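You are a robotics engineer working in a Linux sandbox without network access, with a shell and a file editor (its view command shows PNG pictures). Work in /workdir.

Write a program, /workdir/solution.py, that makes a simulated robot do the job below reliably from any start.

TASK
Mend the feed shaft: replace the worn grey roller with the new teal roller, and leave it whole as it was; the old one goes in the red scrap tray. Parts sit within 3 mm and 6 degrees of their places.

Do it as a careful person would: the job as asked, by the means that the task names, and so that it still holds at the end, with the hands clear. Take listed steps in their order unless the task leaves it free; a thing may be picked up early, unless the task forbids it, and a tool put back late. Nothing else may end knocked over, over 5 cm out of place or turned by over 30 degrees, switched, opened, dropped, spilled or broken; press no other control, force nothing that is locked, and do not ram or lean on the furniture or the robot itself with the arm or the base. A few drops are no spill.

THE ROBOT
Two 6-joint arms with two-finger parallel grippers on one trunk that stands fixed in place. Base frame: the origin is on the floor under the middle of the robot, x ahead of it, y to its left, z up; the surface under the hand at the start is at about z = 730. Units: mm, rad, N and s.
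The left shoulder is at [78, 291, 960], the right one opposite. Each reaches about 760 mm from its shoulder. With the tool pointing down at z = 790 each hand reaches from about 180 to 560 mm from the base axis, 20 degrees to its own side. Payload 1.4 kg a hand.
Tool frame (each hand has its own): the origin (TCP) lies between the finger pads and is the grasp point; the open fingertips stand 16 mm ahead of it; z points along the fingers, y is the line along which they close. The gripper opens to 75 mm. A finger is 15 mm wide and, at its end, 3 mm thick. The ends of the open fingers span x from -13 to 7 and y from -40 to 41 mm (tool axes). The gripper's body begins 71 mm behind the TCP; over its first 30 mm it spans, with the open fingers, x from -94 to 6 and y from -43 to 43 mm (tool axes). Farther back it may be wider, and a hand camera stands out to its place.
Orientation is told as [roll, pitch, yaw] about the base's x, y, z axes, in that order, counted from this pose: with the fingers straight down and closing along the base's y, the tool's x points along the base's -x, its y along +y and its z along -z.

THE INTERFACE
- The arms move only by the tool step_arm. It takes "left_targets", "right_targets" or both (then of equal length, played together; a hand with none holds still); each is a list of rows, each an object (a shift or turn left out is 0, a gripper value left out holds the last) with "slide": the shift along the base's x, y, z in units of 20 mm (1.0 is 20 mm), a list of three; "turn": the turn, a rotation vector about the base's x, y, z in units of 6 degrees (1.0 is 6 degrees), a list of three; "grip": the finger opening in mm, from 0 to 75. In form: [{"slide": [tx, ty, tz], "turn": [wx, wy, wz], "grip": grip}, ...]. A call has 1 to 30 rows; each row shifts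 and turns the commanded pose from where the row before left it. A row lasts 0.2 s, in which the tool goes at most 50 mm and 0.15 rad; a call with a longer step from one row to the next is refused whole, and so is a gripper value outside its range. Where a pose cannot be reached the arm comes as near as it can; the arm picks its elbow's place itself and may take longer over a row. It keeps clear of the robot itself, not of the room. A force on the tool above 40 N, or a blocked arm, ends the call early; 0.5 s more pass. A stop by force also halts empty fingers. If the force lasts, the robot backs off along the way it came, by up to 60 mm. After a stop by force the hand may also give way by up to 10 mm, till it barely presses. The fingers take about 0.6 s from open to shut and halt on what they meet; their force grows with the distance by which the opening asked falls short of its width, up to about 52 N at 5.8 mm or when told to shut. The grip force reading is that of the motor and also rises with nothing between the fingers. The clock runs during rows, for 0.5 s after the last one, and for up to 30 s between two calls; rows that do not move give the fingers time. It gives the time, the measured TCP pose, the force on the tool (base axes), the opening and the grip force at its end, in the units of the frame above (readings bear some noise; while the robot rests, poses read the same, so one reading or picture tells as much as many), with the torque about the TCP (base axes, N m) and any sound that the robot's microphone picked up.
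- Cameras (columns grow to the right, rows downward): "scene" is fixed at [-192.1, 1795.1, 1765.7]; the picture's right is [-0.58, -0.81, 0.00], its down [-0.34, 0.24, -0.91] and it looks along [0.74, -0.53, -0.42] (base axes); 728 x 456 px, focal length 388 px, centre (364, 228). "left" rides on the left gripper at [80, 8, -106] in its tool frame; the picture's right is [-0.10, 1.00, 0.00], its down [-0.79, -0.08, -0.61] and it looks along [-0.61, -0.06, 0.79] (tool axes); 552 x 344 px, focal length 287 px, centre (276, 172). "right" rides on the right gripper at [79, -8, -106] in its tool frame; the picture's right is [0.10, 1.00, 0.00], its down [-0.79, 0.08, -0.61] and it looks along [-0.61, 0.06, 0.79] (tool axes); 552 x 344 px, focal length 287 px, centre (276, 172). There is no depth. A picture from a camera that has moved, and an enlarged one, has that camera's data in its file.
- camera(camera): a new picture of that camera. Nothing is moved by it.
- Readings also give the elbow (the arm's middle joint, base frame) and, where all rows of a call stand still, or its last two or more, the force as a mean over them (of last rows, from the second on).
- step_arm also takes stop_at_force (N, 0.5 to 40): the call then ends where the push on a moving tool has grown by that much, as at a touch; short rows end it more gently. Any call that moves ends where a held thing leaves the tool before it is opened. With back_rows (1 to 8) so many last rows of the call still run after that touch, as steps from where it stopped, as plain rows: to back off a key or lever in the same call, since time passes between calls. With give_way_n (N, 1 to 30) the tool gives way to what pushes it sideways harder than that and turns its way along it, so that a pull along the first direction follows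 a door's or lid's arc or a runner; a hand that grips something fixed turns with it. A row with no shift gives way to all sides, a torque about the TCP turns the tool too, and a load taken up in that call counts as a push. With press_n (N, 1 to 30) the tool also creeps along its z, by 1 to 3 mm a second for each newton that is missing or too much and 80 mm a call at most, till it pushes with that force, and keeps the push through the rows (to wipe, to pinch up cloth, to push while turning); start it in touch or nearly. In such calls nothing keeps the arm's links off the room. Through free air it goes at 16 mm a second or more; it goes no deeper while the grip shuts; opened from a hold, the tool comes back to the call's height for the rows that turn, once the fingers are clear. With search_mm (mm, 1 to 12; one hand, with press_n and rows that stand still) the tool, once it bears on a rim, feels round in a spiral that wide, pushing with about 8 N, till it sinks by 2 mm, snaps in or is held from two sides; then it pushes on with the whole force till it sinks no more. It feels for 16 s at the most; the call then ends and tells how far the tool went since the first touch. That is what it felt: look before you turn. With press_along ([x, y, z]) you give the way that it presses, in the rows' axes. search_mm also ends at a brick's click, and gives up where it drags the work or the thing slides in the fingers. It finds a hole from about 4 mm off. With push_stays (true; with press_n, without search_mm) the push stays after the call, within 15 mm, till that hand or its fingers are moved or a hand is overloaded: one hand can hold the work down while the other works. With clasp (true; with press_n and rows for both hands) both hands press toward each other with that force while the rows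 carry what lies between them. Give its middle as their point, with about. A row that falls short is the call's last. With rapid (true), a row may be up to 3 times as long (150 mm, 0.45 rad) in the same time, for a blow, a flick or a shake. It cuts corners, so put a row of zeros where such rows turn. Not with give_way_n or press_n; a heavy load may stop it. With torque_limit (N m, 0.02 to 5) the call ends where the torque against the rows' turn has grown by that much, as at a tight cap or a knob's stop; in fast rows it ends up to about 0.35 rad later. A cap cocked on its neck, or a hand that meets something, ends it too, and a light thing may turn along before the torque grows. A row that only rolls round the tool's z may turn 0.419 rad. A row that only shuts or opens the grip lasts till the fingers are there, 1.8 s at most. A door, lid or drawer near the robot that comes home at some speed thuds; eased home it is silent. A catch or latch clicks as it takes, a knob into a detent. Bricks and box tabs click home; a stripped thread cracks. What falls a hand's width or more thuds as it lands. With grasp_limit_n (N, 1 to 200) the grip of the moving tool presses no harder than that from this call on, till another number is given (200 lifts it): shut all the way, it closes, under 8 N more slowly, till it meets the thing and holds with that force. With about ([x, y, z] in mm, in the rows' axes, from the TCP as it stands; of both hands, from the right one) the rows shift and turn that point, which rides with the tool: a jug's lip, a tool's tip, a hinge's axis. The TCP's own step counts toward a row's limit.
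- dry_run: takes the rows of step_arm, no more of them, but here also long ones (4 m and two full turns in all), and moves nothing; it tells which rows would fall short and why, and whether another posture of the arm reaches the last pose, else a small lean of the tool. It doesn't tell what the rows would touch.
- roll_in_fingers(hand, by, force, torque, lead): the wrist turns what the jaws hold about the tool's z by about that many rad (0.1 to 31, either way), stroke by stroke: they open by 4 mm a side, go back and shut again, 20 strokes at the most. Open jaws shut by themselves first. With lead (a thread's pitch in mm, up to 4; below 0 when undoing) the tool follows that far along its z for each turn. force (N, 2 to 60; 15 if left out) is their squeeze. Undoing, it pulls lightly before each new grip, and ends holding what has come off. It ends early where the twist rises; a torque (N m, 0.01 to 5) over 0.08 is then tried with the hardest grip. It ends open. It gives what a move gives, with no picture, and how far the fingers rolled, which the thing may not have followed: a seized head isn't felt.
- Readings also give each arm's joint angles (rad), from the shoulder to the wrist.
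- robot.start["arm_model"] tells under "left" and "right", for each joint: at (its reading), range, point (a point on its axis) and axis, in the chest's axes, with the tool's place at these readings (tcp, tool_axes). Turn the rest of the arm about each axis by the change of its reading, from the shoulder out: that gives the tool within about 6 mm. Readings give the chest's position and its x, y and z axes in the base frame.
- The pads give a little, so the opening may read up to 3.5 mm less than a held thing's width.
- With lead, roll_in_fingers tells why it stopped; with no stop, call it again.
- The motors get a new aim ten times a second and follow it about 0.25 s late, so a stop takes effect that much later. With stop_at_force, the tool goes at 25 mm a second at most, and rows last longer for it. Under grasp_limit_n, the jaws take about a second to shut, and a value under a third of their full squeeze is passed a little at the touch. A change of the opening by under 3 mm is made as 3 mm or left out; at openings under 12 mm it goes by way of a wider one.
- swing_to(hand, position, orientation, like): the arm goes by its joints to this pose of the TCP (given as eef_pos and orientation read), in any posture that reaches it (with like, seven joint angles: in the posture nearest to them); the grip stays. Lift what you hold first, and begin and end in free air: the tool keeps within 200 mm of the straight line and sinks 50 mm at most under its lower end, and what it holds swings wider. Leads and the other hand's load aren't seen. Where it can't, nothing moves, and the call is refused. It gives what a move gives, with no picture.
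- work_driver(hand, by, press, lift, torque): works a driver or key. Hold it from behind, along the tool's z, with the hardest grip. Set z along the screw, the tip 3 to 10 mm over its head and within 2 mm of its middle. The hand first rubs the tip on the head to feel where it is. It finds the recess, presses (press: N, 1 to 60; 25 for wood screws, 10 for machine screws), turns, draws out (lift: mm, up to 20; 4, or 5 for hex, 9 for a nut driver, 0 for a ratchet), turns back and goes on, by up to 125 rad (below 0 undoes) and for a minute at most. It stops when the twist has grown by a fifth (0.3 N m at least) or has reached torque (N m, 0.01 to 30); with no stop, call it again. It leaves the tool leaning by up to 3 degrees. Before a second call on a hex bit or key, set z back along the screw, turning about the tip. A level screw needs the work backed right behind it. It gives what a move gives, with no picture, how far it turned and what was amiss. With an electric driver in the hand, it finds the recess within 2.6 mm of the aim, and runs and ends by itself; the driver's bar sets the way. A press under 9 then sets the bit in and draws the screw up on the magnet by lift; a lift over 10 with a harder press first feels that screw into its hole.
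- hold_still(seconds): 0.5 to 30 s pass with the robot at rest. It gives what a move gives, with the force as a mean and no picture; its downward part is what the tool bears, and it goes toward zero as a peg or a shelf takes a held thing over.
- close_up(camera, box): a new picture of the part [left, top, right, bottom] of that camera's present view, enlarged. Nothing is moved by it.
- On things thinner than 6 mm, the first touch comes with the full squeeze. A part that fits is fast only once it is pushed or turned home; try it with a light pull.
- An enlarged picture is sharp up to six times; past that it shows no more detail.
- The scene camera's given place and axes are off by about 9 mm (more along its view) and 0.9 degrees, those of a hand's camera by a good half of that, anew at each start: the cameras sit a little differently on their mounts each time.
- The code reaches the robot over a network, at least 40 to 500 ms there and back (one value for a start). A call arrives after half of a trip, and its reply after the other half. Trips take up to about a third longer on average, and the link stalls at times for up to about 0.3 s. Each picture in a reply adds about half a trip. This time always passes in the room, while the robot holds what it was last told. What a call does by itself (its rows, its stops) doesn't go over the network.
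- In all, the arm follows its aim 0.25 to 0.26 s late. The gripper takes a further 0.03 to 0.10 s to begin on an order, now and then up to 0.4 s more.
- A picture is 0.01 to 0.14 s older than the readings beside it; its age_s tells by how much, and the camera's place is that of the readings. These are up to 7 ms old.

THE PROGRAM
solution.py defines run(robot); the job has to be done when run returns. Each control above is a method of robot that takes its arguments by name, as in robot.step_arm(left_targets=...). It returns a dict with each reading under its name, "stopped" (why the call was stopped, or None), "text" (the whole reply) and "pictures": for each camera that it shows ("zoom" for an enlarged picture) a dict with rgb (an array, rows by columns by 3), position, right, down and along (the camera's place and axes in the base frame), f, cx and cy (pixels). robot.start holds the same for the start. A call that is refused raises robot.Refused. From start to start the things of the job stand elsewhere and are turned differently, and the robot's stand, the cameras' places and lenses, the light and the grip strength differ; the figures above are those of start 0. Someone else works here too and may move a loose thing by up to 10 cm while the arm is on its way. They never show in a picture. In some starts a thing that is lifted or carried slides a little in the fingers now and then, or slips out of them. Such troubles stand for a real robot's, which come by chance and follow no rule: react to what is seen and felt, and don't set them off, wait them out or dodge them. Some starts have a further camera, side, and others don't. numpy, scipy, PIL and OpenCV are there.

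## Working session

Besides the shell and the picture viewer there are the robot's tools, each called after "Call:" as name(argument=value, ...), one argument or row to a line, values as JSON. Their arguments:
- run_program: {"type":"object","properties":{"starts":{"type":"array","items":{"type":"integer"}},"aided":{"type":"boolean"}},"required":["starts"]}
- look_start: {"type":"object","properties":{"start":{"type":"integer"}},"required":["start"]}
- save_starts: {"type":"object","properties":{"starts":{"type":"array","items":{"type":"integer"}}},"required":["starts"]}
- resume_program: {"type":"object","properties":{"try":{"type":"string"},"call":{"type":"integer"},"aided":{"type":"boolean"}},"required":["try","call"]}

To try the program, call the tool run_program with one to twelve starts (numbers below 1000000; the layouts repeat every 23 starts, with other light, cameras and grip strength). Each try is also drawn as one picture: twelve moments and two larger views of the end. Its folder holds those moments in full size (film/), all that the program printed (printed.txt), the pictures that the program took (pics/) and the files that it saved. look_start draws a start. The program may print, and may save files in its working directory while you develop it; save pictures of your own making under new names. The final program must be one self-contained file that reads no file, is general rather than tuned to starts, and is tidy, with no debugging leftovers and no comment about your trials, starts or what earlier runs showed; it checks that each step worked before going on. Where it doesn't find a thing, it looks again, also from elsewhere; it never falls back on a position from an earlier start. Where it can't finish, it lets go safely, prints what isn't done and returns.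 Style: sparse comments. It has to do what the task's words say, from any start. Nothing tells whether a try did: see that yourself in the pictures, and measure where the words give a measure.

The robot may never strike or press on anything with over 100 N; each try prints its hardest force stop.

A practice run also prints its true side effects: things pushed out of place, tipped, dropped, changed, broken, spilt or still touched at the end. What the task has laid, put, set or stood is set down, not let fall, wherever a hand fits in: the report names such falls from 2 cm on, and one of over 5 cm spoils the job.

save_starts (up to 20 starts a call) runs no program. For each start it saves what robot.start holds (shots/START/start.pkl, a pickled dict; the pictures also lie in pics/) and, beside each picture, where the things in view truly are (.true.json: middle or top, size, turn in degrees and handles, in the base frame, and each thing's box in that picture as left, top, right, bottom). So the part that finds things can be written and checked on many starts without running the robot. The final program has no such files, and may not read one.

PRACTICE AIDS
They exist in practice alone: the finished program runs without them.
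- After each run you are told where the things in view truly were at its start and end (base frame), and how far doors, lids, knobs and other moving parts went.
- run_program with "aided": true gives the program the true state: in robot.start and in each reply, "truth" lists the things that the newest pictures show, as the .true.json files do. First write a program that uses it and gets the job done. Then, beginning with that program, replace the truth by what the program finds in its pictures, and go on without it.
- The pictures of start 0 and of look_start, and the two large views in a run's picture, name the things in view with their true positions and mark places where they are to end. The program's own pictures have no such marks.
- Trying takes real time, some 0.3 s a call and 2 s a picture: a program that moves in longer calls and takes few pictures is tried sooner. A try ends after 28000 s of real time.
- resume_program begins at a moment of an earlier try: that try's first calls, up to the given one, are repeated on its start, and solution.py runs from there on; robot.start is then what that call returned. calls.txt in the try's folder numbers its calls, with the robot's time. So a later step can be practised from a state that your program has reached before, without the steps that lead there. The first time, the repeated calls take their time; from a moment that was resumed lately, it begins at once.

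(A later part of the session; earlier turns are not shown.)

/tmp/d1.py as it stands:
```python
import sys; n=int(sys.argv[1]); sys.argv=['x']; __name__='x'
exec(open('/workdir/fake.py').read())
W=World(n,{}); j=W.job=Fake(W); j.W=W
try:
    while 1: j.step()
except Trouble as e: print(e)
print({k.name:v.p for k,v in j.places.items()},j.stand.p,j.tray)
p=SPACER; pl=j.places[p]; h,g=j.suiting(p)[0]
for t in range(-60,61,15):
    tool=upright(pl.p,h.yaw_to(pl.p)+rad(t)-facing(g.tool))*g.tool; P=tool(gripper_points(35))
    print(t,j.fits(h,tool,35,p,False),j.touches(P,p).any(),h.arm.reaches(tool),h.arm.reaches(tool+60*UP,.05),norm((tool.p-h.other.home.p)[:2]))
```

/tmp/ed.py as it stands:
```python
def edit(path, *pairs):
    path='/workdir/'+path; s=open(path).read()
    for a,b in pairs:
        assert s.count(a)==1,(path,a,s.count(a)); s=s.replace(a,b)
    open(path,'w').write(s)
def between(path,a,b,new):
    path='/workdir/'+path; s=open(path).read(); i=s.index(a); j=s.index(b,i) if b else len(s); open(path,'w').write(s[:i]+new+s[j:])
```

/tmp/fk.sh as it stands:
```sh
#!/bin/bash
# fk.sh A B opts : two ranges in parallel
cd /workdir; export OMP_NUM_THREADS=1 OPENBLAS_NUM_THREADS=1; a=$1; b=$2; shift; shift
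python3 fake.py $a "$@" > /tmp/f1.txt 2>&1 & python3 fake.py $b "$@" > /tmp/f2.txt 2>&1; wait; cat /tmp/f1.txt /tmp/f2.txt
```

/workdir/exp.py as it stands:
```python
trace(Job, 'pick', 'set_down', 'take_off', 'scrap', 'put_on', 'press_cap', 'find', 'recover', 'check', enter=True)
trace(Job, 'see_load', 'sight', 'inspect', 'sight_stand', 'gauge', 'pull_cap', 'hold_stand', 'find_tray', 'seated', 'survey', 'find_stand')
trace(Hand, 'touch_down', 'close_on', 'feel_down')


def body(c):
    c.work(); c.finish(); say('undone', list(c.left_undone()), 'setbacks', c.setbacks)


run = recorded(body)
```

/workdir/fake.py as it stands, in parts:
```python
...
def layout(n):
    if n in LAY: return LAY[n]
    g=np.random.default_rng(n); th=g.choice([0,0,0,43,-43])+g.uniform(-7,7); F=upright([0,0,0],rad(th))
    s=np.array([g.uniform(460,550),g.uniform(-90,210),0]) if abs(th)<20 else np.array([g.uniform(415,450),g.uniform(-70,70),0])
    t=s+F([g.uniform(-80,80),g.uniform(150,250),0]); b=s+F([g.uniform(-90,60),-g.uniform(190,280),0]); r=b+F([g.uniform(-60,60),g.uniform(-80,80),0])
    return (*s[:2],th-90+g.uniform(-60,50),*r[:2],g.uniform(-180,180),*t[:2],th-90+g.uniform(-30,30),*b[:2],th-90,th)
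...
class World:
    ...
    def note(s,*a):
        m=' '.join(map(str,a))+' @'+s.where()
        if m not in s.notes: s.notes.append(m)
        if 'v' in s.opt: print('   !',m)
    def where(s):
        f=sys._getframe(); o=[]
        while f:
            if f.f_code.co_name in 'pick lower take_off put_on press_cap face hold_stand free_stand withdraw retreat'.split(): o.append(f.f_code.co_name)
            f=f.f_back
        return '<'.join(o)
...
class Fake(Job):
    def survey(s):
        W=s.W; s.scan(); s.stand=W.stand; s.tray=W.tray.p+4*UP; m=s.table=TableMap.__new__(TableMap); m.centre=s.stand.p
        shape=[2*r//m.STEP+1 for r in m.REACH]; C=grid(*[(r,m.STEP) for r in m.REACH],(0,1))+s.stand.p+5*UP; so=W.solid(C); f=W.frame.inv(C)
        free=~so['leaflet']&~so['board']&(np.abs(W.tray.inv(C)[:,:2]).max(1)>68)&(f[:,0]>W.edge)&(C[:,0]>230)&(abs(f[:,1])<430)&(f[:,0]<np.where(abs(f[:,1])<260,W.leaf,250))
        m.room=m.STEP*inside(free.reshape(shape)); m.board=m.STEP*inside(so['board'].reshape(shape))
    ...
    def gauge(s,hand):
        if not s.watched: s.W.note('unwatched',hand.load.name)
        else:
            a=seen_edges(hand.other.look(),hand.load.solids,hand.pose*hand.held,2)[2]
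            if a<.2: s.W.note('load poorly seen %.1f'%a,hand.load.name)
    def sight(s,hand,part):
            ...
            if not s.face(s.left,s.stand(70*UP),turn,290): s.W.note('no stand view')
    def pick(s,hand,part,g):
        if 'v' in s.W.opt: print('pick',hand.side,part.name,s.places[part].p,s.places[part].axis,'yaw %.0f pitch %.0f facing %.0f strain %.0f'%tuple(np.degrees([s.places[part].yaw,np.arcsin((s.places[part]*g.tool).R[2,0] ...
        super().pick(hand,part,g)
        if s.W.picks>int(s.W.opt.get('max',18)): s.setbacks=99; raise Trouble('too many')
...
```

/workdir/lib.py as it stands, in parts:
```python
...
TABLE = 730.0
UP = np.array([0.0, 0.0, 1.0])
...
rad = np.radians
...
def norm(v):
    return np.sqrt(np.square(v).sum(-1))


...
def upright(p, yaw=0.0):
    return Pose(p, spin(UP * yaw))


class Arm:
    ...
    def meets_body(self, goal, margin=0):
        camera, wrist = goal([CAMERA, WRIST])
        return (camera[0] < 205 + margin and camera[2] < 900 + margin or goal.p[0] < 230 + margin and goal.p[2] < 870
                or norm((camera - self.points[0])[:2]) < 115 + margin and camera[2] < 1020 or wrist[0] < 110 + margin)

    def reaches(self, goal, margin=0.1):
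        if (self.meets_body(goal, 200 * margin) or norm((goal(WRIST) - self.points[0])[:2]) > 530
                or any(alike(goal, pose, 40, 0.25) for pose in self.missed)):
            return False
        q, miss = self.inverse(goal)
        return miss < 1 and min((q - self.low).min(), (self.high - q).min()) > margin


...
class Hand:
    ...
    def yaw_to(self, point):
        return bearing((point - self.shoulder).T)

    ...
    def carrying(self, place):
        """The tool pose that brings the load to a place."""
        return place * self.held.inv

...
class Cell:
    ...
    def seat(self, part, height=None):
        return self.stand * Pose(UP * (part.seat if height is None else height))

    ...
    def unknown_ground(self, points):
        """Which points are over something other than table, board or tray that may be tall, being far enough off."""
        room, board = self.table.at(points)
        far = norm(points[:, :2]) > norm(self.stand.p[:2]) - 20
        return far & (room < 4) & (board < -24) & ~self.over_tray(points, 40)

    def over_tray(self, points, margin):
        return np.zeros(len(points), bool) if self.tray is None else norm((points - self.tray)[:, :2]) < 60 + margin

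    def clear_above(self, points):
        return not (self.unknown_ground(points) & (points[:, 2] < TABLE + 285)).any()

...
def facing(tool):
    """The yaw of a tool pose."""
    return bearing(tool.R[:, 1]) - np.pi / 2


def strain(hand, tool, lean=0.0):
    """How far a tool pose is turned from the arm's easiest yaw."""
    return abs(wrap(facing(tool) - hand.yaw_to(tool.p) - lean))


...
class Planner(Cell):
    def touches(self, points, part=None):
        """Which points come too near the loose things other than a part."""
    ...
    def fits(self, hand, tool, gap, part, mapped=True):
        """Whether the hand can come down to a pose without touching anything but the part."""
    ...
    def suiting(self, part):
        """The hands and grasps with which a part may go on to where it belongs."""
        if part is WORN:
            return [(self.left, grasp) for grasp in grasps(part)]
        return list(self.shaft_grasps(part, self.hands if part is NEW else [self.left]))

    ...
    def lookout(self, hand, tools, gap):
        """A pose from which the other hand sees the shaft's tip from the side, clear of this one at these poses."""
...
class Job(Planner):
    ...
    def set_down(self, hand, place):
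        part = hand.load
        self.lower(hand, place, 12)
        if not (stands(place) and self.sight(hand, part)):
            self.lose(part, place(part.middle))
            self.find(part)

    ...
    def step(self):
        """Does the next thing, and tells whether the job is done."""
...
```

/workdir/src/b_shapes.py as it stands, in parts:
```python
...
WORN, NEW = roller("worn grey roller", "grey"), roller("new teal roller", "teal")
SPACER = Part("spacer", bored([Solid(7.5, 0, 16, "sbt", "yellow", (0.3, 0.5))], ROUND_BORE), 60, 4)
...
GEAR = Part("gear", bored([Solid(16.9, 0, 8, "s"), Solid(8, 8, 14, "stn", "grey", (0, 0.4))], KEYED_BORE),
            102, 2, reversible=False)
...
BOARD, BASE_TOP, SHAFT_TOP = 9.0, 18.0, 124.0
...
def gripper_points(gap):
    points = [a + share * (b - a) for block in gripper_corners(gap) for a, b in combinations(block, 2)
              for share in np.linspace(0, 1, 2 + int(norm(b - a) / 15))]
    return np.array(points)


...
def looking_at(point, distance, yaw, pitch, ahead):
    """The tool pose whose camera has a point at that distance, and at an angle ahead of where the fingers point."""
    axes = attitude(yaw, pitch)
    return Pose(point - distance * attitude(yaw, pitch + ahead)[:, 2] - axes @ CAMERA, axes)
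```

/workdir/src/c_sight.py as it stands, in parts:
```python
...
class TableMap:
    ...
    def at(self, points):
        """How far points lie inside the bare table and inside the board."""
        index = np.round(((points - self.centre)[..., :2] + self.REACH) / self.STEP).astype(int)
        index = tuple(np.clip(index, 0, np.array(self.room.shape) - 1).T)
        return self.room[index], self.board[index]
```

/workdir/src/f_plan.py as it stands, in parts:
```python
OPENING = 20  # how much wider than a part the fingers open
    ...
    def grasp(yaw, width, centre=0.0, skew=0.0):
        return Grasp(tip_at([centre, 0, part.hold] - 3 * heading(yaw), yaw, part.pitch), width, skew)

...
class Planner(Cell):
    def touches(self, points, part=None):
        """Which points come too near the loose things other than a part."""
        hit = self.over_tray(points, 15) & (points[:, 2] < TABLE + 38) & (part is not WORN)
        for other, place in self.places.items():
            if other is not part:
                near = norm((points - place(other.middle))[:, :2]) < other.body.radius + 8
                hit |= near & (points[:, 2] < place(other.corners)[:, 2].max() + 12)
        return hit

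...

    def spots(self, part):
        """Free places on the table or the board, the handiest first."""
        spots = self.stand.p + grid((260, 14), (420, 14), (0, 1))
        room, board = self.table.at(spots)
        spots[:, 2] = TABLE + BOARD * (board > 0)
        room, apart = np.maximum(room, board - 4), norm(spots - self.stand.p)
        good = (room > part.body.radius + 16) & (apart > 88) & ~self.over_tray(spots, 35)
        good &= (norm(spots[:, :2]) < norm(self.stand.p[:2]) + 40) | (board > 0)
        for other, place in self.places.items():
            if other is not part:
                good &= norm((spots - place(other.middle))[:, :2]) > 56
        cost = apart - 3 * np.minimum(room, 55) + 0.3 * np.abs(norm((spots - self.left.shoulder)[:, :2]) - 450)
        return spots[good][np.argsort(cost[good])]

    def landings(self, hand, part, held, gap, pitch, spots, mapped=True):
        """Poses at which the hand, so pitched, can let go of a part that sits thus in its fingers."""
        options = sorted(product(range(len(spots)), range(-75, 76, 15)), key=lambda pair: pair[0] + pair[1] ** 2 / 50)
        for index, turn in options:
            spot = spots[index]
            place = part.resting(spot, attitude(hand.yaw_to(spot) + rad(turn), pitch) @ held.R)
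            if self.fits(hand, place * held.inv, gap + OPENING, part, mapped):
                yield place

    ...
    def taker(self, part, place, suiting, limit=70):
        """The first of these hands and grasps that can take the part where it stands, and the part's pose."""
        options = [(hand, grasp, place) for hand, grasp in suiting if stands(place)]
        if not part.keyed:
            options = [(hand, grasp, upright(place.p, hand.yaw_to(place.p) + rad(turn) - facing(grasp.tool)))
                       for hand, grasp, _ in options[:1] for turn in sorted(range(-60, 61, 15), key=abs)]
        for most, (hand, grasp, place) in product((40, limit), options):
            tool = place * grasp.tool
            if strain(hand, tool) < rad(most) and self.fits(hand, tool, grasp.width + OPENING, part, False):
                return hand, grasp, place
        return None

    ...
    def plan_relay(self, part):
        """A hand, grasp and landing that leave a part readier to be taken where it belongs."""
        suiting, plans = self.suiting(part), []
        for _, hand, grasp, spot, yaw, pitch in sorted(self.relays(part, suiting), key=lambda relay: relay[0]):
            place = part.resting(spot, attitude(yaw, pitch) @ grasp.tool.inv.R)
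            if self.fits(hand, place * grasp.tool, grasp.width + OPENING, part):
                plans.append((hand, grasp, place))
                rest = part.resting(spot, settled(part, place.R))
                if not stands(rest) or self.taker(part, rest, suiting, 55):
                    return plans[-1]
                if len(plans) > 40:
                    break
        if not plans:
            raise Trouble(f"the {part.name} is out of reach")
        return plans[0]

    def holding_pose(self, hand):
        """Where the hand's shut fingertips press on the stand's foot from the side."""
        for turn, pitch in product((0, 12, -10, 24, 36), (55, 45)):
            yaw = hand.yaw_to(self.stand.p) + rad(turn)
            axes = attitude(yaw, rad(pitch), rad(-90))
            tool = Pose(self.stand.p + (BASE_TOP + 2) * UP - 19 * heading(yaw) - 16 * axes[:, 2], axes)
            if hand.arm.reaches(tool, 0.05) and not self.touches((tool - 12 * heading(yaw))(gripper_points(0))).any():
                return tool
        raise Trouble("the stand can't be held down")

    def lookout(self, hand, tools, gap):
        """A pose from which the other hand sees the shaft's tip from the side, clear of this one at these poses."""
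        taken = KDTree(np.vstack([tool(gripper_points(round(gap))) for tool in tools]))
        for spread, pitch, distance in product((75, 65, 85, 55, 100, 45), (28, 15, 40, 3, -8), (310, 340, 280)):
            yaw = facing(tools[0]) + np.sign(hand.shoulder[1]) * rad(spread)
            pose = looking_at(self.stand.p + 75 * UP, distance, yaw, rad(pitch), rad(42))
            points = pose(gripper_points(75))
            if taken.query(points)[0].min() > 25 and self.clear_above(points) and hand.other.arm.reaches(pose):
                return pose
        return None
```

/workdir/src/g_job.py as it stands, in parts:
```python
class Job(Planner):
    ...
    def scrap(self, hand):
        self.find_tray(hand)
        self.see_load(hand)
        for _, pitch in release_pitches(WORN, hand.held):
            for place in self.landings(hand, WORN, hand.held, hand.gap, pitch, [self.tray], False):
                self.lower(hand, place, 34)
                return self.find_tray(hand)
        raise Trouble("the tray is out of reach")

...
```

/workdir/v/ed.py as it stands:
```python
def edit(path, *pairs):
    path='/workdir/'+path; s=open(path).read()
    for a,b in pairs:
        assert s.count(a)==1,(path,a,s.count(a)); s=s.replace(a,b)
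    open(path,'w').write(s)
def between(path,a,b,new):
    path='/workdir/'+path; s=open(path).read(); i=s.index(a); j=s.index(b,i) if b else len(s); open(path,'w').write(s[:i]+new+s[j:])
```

View /workdir/v/a.png

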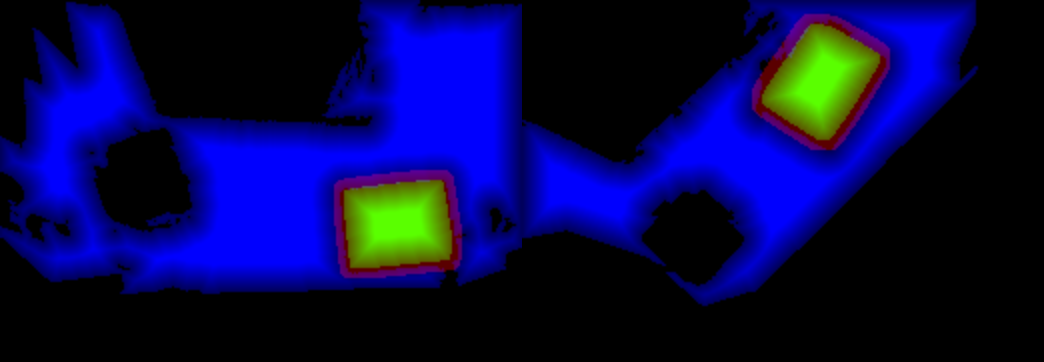

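```bash
cd /workdir && cat >> /tmp/d1.py <<'E'
tool=upright(pl.p,h.yaw_to(pl.p)-facing(g.tool))*g.tool; P=tool(gripper_points(35)); H=P[:,2]-TABLE; A=norm((P-j.stand.p)[:,:2])
print(tool.p,np.degrees(facing(tool)),H.min(),A[H<150].min(),A[H<28].min(),(j.unknown_ground(P)&(norm(P[:,:2])>norm(tool.p[:2])+70)).any(),np.degrees(strain(h,tool)))
print([(t,j.fits(h,upright(pl.p,h.yaw_to(pl.p)+rad(t)-facing(g.tool))*g.tool,35,p,False),j.touches((upright(pl.p,h.yaw_to(pl.p)+rad(t)-facing(g.tool))*g.tool)(gripper_points(35)),p).any()) for t in (0,)])
E
python3 /tmp/d1.py 9 | tail -2
```

```text
[394.3 150.5 750.6] -24.073406066510167 3.75 23.580891893114952 73.66948105827214 False 0.0
[(0, False, np.False_)]
```

```bash
cd /workdir && python3 - <<'E'
import sys; sys.path.insert(0,'/tmp')
from ed import *
between('src/f_plan.py','    def touches(','    def spots(','''    def touches(self, points, margin, part=None):
        """Which points come within a margin of the loose things other than a part."""
        hit = self.over_tray(points, 8 + margin) & (points[:, 2] < TABLE + 38) & (part is not WORN)
        for other, place in self.places.items():
            if other is not part:
                near = norm((points - place(other.middle))[:, :2]) < other.body.radius + margin
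                hit |= near & (points[:, 2] < place(other.corners)[:, 2].max() + 4 + margin)
        return hit

    def fits(self, hand, tool, gap, part, landing=False):
        """Whether the hand can come down to a pose without touching anything but the part; a landing needs more room."""
        if strain(hand, tool) > rad(80) or norm((tool.p - hand.other.home.p)[:2]) < 225:
            return False
        points, margin = tool(gripper_points(round(gap))), 12 if landing else max(7 - 2 * self.setbacks, 1)
        height = points[:, 2] - TABLE
        apart = norm((points - self.stand.p)[:, :2]) - margin
        hit = (height < -4) | (apart < 22) & (height < 140 + margin) | (apart < 46) & (height < 20 + margin)
        hit |= self.touches(points, margin, part) & ~(self.over_tray(points, -12) & self.over_tray(tool.p[None], -12))
        if landing:
            room, board = self.table.at(points)
            hit |= (room < 4) & (height < np.where(board > -24, BOARD, 38)) | self.unknown_ground(points)
        else:
            hit |= self.unknown_ground(points) & (norm(points[:, :2]) > norm(tool.p[:2]) + 70)
        return (not hit.any() and hand.arm.reaches(tool, 0.14 if landing else 0.1)
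                and hand.arm.reaches(tool + 60 * UP, 0.09 if landing else 0.05))

''')
edit('src/f_plan.py',
('def landings(self, hand, part, held, gap, pitch, spots, mapped=True):','def landings(self, hand, part, held, gap, pitch, spots):'),
('gap + OPENING, part, mapped):','gap + OPENING, part, landing=len(spots) > 1):'),
('''grasp.width + OPENING, part, False):
                return hand''','''grasp.width + OPENING, part):
                return hand'''),
('''grasp.width + OPENING, part, False):
                effort''','''grasp.width + OPENING, part):
                effort'''),
('place * grasp.tool, grasp.width + OPENING, part):','place * grasp.tool, grasp.width + OPENING, part, landing=True):'),
('sorted(range(-60, 61, 15), key=abs)','sorted(range(-70, 71, 10), key=abs)'),
('range(-75, 76, 15)), key','range(-60, 61, 10)), key'),
('(gripper_points(0))).any():','(gripper_points(0)), 8).any():'))
edit('src/g_job.py',('pitch, [self.tray], False):','pitch, [self.tray]):'))
edit('fake.py',("if a<.2: s.W.note('load poorly","if a<.05: s.W.note('load poorly"))
E
./build.sh devlib.py exp.py; /tmp/fk.sh "2 9 13 18 24-39" "40-59" | grep -v "ok picks 1[01] calls [0-9]* t [0-9]* cpu [0-9]* $"
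```

```text
2 ok picks 11 calls 206 t 398 cpu 13 HIT leaflet right @pick<pick; unwatched spacer @put_on; unwatched gear @put_on
26 UNDONE picks 5 calls 163 t 319 cpu 11 Setback: the new teal roller is out of reach*12
29 UNDONE picks 5 calls 163 t 314 cpu 10 Setback: the new teal roller is out of reach*12
32 UNDONE picks 4 calls 131 t 250 cpu 12 Setback: there is no room for the spacer*13
33 UNDONE picks 4 calls 131 t 253 cpu 13 Setback: there is no room for the spacer*13
39 UNDONE picks 4 calls 131 t 252 cpu 18 Setback: there is no room for the spacer*13
40 UNDONE picks 0 calls 82 t 156 cpu 4 Setback: the shaft is out of reach*12
41 ok picks 12 calls 222 t 436 cpu 16 
44 UNDONE picks 5 calls 165 t 330 cpu 13 Setback: the tray is out of reach; HIT other hand @face; Setback: the worn grey roller is out of reach*11; HIT other hand @retreat; HIT other hand @withdraw<face
50 ok picks 12 calls 234 t 469 cpu 14 Setback: the tray is out of reach*2; HIT tray left @lower
52 UNDONE picks 0 calls 106 t 209 cpu 5 Setback: the stand can't be held down*12
53 UNDONE picks 16 calls 293 t 570 cpu 16 Setback: the tray is out of reach*12
55 UNDONE picks 5 calls 163 t 313 cpu 11 Setback: the new teal roller is out of reach*12
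```

```bash
cd /workdir && cat > /tmp/d1.py <<'E'
import sys; __name__='x'; N=list(map(int,sys.argv[1:]))
exec(open('/workdir/fake.py').read())
for n in N:
    W=World(n,{}); j=W.job=Fake(W); j.W=W
    try:
        while not j.step(): pass
    except Trouble as e: print(n,e)
    print('  ',np.array(layout(n)).round().astype(int).tolist(),{k.name[:6]:v.p[:2].round().tolist() for k,v in j.places.items()},'spots',len(j.spots(SPACER)))
E
python3 /tmp/d1.py 26 29 32 33 39 40 44 52 53 55; cat > /tmp/d4.py <<'E'
import sys; __name__='x'
exec(open('/workdir/fake.py').read())
W=World(2,{}); j=W.job=Fake(W); j.W=W; j.survey()
for part in (SPACER,GEAR):
  for h,g in j.suiting(part)[:3]:
    tools=[j.seat(part,z)*g.tool for z in (144,124,part.seat)]; taken=KDTree(np.vstack([t(gripper_points(round(g.width+20))) for t in tools]))
    print(part.name,np.degrees(facing(tools[0])).round(),j.lookout(h,tools,g.width+20) is not None)
    for spread in (45,65,85):
        o=[]
        for pitch in (28,15,3,-8):
            pose=looking_at(j.stand.p+75*UP,310,facing(tools[0])+rad(spread),rad(pitch),rad(42)); P=pose(gripper_points(75))
            o.append((int(taken.query(P)[0].min()),int(j.clear_above(P)),int(h.other.arm.reaches(pose)),int(h.other.arm.meets_body(pose,20))))
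        print('   ',spread,o)
E
python3 /tmp/d4.py | head -16
```

```text
26 the new teal roller is out of reach
   [417, 30, -141, 238, -155, -57, 601, 134, -109, 271, -115, -137, -47] {'new te': [238.0, -155.0], 'cap': [445.0, -82.0], 'gear': [305.0, -96.0], 'feed r': [291.0, -40.0], 'spacer': [305.0, 30.0], 'worn g': [601.0, 134.0]} spots 78
29 the new teal roller is out of reach
   [433, -33, -106, 187, -168, 42, 493, 119, -104, 258, -176, -133, -43] {'new te': [187.0, -168.0], 'cap': [335.0, -61.0], 'gear': [433.0, -159.0], 'feed r': [279.0, -117.0], 'spacer': [377.0, -117.0], 'worn g': [493.0, 119.0]} spots 106
32 there is no room for the spacer
   [428, -25, -157, 327, -279, 15, 616, 139, -126, 302, -248, -132, -42] {'new te': [327.0, -279.0], 'cap': [344.0, -67.0], 'gear': [386.0, -123.0], 'feed r': [288.0, -81.0]} spots 64
33 there is no room for the spacer
   [447, -34, -165, 279, -202, -162, 582, 94, -155, 304, -228, -132, -42] {'new te': [279.0, -202.0], 'cap': [349.0, -62.0], 'gear': [461.0, -160.0], 'feed r': [391.0, -118.0]} spots 79
39 there is no room for the spacer
   [420, -27, -108, 285, -153, 57, 584, 133, -150, 228, -137, -132, -42] {'new te': [285.0, -153.0], 'cap': [406.0, -153.0], 'gear': [280.0, -97.0], 'feed r': [322.0, -41.0]} spots 143
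40 the shaft is out of reach
   [545, -72, -135, 547, -256, -141, 564, 171, -79, 537, -293, -87, 3] {'new te': [547.0, -256.0]} spots 326
44 the tray is out of reach
   [429, 66, -5, 524, -118, -32, 237, 213, -24, 519, -146, -50, 40] {'new te': [524.0, -118.0], 'cap': [359.0, 122.0], 'gear': [359.0, 178.0], 'feed r': [457.0, -116.0], 'spacer': [317.0, 80.0]} spots 84
52 the stand can't be held down
   [433, -69, -93, 308, -118, -9, 604, 109, -155, 283, -191, -132, -42] {'new te': [308.0, -118.0]} spots 100
53 the tray is out of reach
   [427, 61, -72, 642, -18, -72, 227, 165, -38, 631, -91, -44, 46] {'new te': [642.0, -18.0], 'cap': [441.0, 159.0], 'gear': [357.0, 117.0], 'feed r': [385.0, 173.0], 'spacer': [315.0, 75.0]} spots 164
55 the new teal roller is out of reach
   [423, -38, -151, 224, -234, 37, 560, 141, -155, 266, -265, -128, -38] {'new te': [224.0, -234.0], 'cap': [339.0, -80.0], 'gear': [367.0, -136.0], 'feed r': [423.0, -164.0], 'spacer': [283.0, -108.0], 'worn g': [560.0, 141.0]} spots 77
spacer -51.0 True
    45 [(5, 1, 0, 1), (2, 1, 1, 0), (0, 1, 1, 0), (1, 1, 1, 0)]
    65 [(33, 1, 0, 1), (4, 1, 1, 0), (1, 1, 1, 0), (1, 1, 1, 0)]
    85 [(46, 0, 0, 1), (13, 0, 1, 0), (2, 0, 1, 0), (0, 0, 1, 0)]
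spacer -61.0 True
    45 [(5, 1, 0, 1), (2, 1, 1, 0), (0, 1, 1, 0), (1, 1, 1, 0)]
    65 [(33, 1, 0, 1), (4, 1, 1, 0), (1, 1, 1, 0), (1, 1, 1, 0)]
    85 [(46, 1, 0, 1), (13, 0, 1, 0), (2, 0, 1, 0), (0, 1, 1, 0)]
spacer -41.0 False
    45 [(5, 1, 0, 1), (2, 1, 1, 0), (0, 1, 1, 0), (1, 1, 1, 0)]
    65 [(33, 1, 0, 1), (4, 0, 1, 0), (1, 0, 1, 0), (1, 1, 1, 0)]
    85 [(46, 0, 0, 1), (13, 0, 1, 0), (2, 0, 1, 0), (0, 0, 1, 0)]
gear -51.0 False
    45 [(4, 1, 0, 1), (2, 1, 1, 0), (1, 1, 1, 0), (0, 1, 1, 0)]
    65 [(26, 1, 0, 1), (1, 1, 1, 0), (1, 1, 1, 0), (0, 1, 1, 0)]
    85 [(38, 0, 0, 1), (6, 0, 1, 0), (1, 0, 1, 0), (1, 0, 1, 0)]
```

```bash
cd /workdir && python3 - <<'E'
import sys; sys.path.insert(0,'/tmp')
from ed import *
edit('src/f_plan.py',
('''        for spread, pitch, distance in product((75, 65, 85, 55, 100, 45), (28, 15, 40, 3, -8), (310, 340, 280)):''',
'''        for distance, spread, pitch in product((310, 350, 400), (75, 65, 85, 55, 100, 45), (28, 22, 38, 14)):'''),
('hand.other.arm.reaches(pose):','hand.other.arm.reaches(pose, 0.05):'),
('12 if landing else max(7 - 2 * self.setbacks, 1)','max(7 - 2 * self.setbacks, 1) + 5 * landing'),
('[:, :2]) > 56','[:, :2]) > max(56 - 4 * self.setbacks, 44)'))
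E
./build.sh devlib.py exp.py; F='grep -v "ok picks 1[01] calls [0-9]* t [0-9]* cpu [0-9]* $"'; /tmp/fk.sh "2 9 13 18" "32 33 39 3" ; for d in new spacer gear; do echo drop $d; /tmp/fk.sh "0-4" "5-9" drop=$d | sed 's/Setback: the [a-z ]* slipped out of the [a-z]* hand//; s/@[a-z_<]*//' | cut -c1-330; done
```

```text
2 ok picks 11 calls 210 t 412 cpu 11 HIT leaflet right @pick<pick
9 ok picks 10 calls 198 t 407 cpu 11 
13 ok picks 11 calls 210 t 419 cpu 12 
18 ok picks 11 calls 210 t 412 cpu 10 
32 ok picks 11 calls 225 t 447 cpu 12 Setback: there is no room for the spacer*3; HIT leaflet right @lower; HIT leaflet right @put_on
33 ok picks 10 calls 213 t 422 cpu 12 Setback: there is no room for the spacer*3
39 ok picks 11 calls 219 t 431 cpu 14 Setback: there is no room for the spacer*2; unwatched new teal roller @put_on
3 ok picks 11 calls 211 t 412 cpu 11 
drop new
0 ok picks 12 calls 228 t 457 cpu 13 (slip) new teal roller [ 369. -110.  739.] [0. 0. 1.] ; 
1 ok picks 18 calls 317 t 624 cpu 16 (slip) new teal roller [383. 225. 740.] [-0.9 -0.5  0. ] ; ; Setback: the new teal roller can't be taken the right way round
2 ok picks 13 calls 240 t 478 cpu 12 HIT leaflet right ; (slip) new teal roller [ 447. -156.  730.] [0. 0. 1.] @put_on; 
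3 ok picks 13 calls 241 t 478 cpu 13 (slip) new teal roller [ 344. -205.  730.] [0. 0. 1.] ; 
4 ok picks 13 calls 239 t 476 cpu 13 (slip) new teal roller [530.  23. 739.] [0. 0. 1.] ; 
5 ok picks 13 calls 243 t 494 cpu 14 (slip) new teal roller [432. -14. 730.] [0. 0. 1.] ; 
6 UNDONE picks 19 calls 323 t 650 cpu 22 (slip) new teal roller [580. 129. 740.] [0. 1. 0.] ; ; Setback: the new teal roller is out of reach*2; Setback: the new teal roller can't be taken the right way round*2; Setback: too many
7 ok picks 13 calls 241 t 487 cpu 12 (slip) new teal roller [549. -56. 730.] [0. 0. 1.] ; ; HIT board right @pick<pick
8 UNDONE picks 19 calls 326 t 700 cpu 21 (slip) new teal roller [421. 244. 748.] [-0.9  0.5  0. ] ; ; Setback: the new teal roller can't be taken the right way round*2; Setback: too many
9 UNDONE picks 6 calls 175 t 356 cpu 13 (slip) new teal roller [529.  33. 740.] [1. 0. 0.] ; ; Setback: the new teal roller is out of reach*11
drop spacer
0 ok picks 11 calls 217 t 443 cpu 12 (slip) spacer [ 377. -110.  746.] [-1.  0.  0.] ; 
1 UNDONE picks 19 calls 314 t 638 cpu 21 (slip) spacer [541. -55. 737.] [-0.3 -1.   0. ] ; ; Setback: the spacer can't be taken the right way round*2; Setback: too many
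2 UNDONE picks 7 calls 192 t 386 cpu 12 (slip) spacer [345. -77. 737.] [-1.  0.  0.] ; ; HIT leaflet right @pick<pick; Setback: the spacer is out of reach*11
3 UNDONE picks 19 calls 352 t 696 cpu 22 (slip) spacer [376.  44. 730.] [0. 0. 1.] ; ; short left miss 59 [ 351. -116. 1117.] @put_on; short left miss 29 [ 375. -144. 1106.] @put_on; Setback: the left hand didn't get where it should*9; short left miss 37 [ 354. -110. 1111.] @put_on; short left miss 52 [ 364. -139. 1100.] @put_on
4 UNDONE picks 19 calls 360 t 728 cpu 26 (slip) spacer [493.  64. 739.] [0. 0. 1.] ; ; short left miss 19 [ 465.  117. 1115.] @put_on; short left miss 10 [ 441.  122. 1118.] @put_on; Setback: the left hand didn't get where it should*10; short left miss 10 [ 464.  123. 1113.] @put_on; short left miss 17 [ 456.  124. 1113.] @put_o
5 UNDONE picks 19 calls 328 t 689 cpu 25 (slip) spacer [342.  33. 737.] [-0.9 -0.5  0. ] ; ; Setback: the spacer can't be taken the right way round*2; Setback: too many
6 ok picks 10 calls 198 t 391 cpu 10 
7 UNDONE picks 19 calls 316 t 639 cpu 23 (slip) spacer [457. -35. 746.] [-1.   0.3  0. ] ; ; Setback: the spacer can't be taken the right way round*2; Setback: too many
8 ok picks 11 calls 211 t 418 cpu 11 
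9 UNDONE picks 6 calls 181 t 366 cpu 12 (slip) spacer [410. -18. 737.] [-0.7  0.7  0. ] ; ; Setback: the spacer is out of reach*11; HIT other hand @withdraw<face
drop gear
0 UNDONE picks 8 calls 216 t 424 cpu 34 (slip) gear [ 369. -110.  753.] [ 0. -0. -1.] ; ; Setback: the gear is out of reach*11
1 UNDONE picks 19 calls 314 t 632 cpu 24 (slip) gear [541. -56. 747.] [-0.3 -1.   0. ] ; ; HIT board right @pick<pick; Setback: the gear can't be taken the right way round; Setback: too many
2 UNDONE picks 9 calls 228 t 454 cpu 17 (slip) gear [337. -77. 744.] [ 0. -0. -1.] ; ; HIT leaflet right @pick<pick; Setback: the gear is out of reach*11
3 UNDONE picks 9 calls 227 t 445 cpu 28 (slip) gear [376.  44. 744.] [ 0. -0. -1.] ; ; Setback: the gear is out of reach*11
4 ok picks 13 calls 243 t 491 cpu 14 (slip) gear [493.  64. 739.] [0. 0. 1.] ; 
5 ok picks 18 calls 332 t 691 cpu 21 (slip) gear [342.  30. 747.] [-1.  -0.3  0. ] ; ; Setback: the gear can't be taken the right way round
6 ok picks 10 calls 198 t 391 cpu 10 
7 UNDONE picks 19 calls 318 t 647 cpu 21 (slip) gear [456. -34. 756.] [-1.   0.3  0. ] ; ; Setback: the gear can't be taken the right way round; Setback: too many
8 ok picks 11 calls 211 t 418 cpu 10 
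9 UNDONE picks 8 calls 217 t 429 cpu 11 (slip) gear [409. -18. 747.] [-0.7  0.7  0. ] ; ; Setback: the gear is out of reach*11
```

```bash
cd /workdir && python3 - <<'E'
import sys; sys.path.insert(0,'/tmp')
from ed import *
edit('fake.py',("        if 'v' in s.W.opt: print('pick'","        if 'v' in s.W.opt and s.W.opt['drop']=='#' and part not in s.stack: print('pick'"),
("    def pick(s,hand,part,g):","""    def set_down(s,hand,place):
        t=hand.carrying(place)
        if 'v' in s.W.opt and s.W.opt['drop']=='#': print('   down',place.p,place.axis,'pitch %.0f facing %.0f'%tuple(np.degrees([np.arcsin(-t.R[2,0]),facing(t)])))
        super().set_down(hand,place)
    def pick(s,hand,part,g):"""))
E
for a in "1 drop=spacer" "3 drop=spacer" "5 drop=spacer" "8 drop=new"; do python3 fake.py $a v max=12 | uniq | cut -c1-150 | head -14; done
```

```text
   ! (slip) spacer [541. -55. 737.] [-0.3 -1.   0. ] @put_on
Setback: the spacer slipped out of the left hand
pick right spacer [541.3 -55.1 737.5] [-0.3 -1.   0. ] yaw 75 pitch 36 facing 75 strain 49
   down [459.  -74.1 737.5] [-0.9 -0.5 -0. ] pitch 36 facing 30
pick right spacer [459.  -74.1 737.5] [-0.9 -0.5 -0. ] yaw 30 pitch 36 facing 30 strain 0
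   down [459.  -74.1 737.5] [-0.9 -0.5 -0. ] pitch 36 facing 30
pick right spacer [459.  -74.1 737.5] [-0.9 -0.5 -0. ] yaw 30 pitch 36 facing 30 strain 0
   down [459.  -74.1 737.5] [-0.9 -0.5  0. ] pitch 36 facing 30
pick right spacer [459.  -74.1 737.5] [-0.9 -0.5 -0. ] yaw 30 pitch 36 facing 30 strain 0
   down [459.  -74.1 737.5] [-0.9 -0.5  0. ] pitch 36 facing 30
pick right spacer [459.  -74.1 737.5] [-0.9 -0.5 -0. ] yaw 30 pitch 36 facing 30 strain 0
Setback: too many
   down [356.  -92.9 732.1] [-0.3  0.1  1. ] pitch -38 facing -25
1 UNDONE picks 13 calls 214 t 438 cpu 23 (slip) spacer [541. -55. 737.] [-0.3 -1.   0. ] @put_on
   ! (slip) spacer [376.  44. 730.] [0. 0. 1.] @take_off
Setback: the spacer slipped out of the left hand
pick right new teal roller [ 435. -288.  739.] [0. 0. 1.] yaw -116 pitch 36 facing 44 strain 43
   down [494.   9. 730.] [-0.  0.  1.] pitch 36 facing -5
pick left new teal roller [494.   9. 730.] [-0.  0.  1.] yaw -165 pitch 36 facing 4 strain 39
pick left spacer [375.7  43.6 730. ] [0. 0. 1.] yaw 151 pitch 30 facing -39 strain 0
   ! short left miss 59 [ 351. -116. 1117.] @put_on
   ! short left miss 29 [ 375. -144. 1106.] @put_on
Setback: the left hand didn't get where it should
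   down [368. -75. 730.] [-0. -0.  1.] pitch 30 facing -41
pick left spacer [368. -75. 730.] [0. 0. 1.] yaw 119 pitch 30 facing -51 strain 0
   ! short left miss 37 [ 354. -110. 1111.] @put_on
   ! short left miss 52 [ 364. -139. 1100.] @put_on
Setback: the left hand didn't get where it should
   ! (slip) spacer [342.  33. 737.] [-0.9 -0.5  0. ] @put_on
Setback: the spacer slipped out of the left hand
pick right spacer [342.3  32.7 737.5] [-0.9 -0.5  0. ] yaw 30 pitch 25 facing 30 strain 20
   down [357.1  58.2 737.5] [-0.6 -0.8  0. ] pitch 25 facing 50
pick right spacer [357.1  58.2 737.5] [-0.6 -0.8 -0. ] yaw 50 pitch 25 facing 50 strain 0
   down [357.1  58.2 737.5] [-0.6 -0.8  0. ] pitch 25 facing 50
pick right spacer [357.1  58.2 737.5] [-0.6 -0.8 -0. ] yaw 50 pitch 25 facing 50 strain 0
   down [357.1  58.2 737.5] [-0.6 -0.8  0. ] pitch 25 facing 50
pick right spacer [357.1  58.2 737.5] [-0.6 -0.8 -0. ] yaw 50 pitch 25 facing 50 strain 0
   down [357.1  58.2 737.5] [-0.6 -0.8 -0. ] pitch 25 facing 50
pick right spacer [357.1  58.2 737.5] [-0.6 -0.8 -0. ] yaw 50 pitch 25 facing 50 strain 0
Setback: too many
   down [372.2  57.  737.5] [-0.8 -0.6 -0. ] pitch 25 facing 39
5 UNDONE picks 13 calls 229 t 491 cpu 22 (slip) spacer [342.  33. 737.] [-0.9 -0.5  0. ] @put_on
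   ! (slip) new teal roller [421. 244. 748.] [-0.9  0.5  0. ] @put_on
Setback: the new teal roller slipped out of the left hand
pick left new teal roller [420.7 243.9 748. ] [-0.9  0.5  0. ] yaw -30 pitch 10 facing -30 strain 22
   down [ 390.5 -100.6  748. ] [-0.6  0.8  0. ] pitch 10 facing -50
pick left new teal roller [ 390.5 -100.6  748. ] [-0.6  0.8  0. ] yaw -50 pitch 36 facing -50 strain 0
   down [ 390.5 -100.6  748. ] [-0.6  0.8  0. ] pitch 36 facing -50
pick left new teal roller [ 390.5 -100.6  748. ] [-0.6  0.8 -0. ] yaw -50 pitch 36 facing -50 strain 0
   down [ 390.5 -100.6  748. ] [-0.6  0.8  0. ] pitch 36 facing -50
pick left new teal roller [ 390.5 -100.6  748. ] [-0.6  0.8 -0. ] yaw -50 pitch 36 facing -50 strain 0
   down [ 390.5 -100.6  748. ] [-0.6  0.8  0. ] pitch 36 facing -50
pick left new teal roller [ 390.5 -100.6  748. ] [-0.6  0.8 -0. ] yaw -50 pitch 36 facing -50 strain 0
   down [ 390.5 -100.6  748. ] [-0.6  0.8  0. ] pitch 36 facing -50
Setback: the new teal roller can't be taken the right way round
pick left new teal roller [ 390.5 -100.6  748. ] [-0.6  0.8 -0. ] yaw -50 pitch 36 facing -50 strain 0
```

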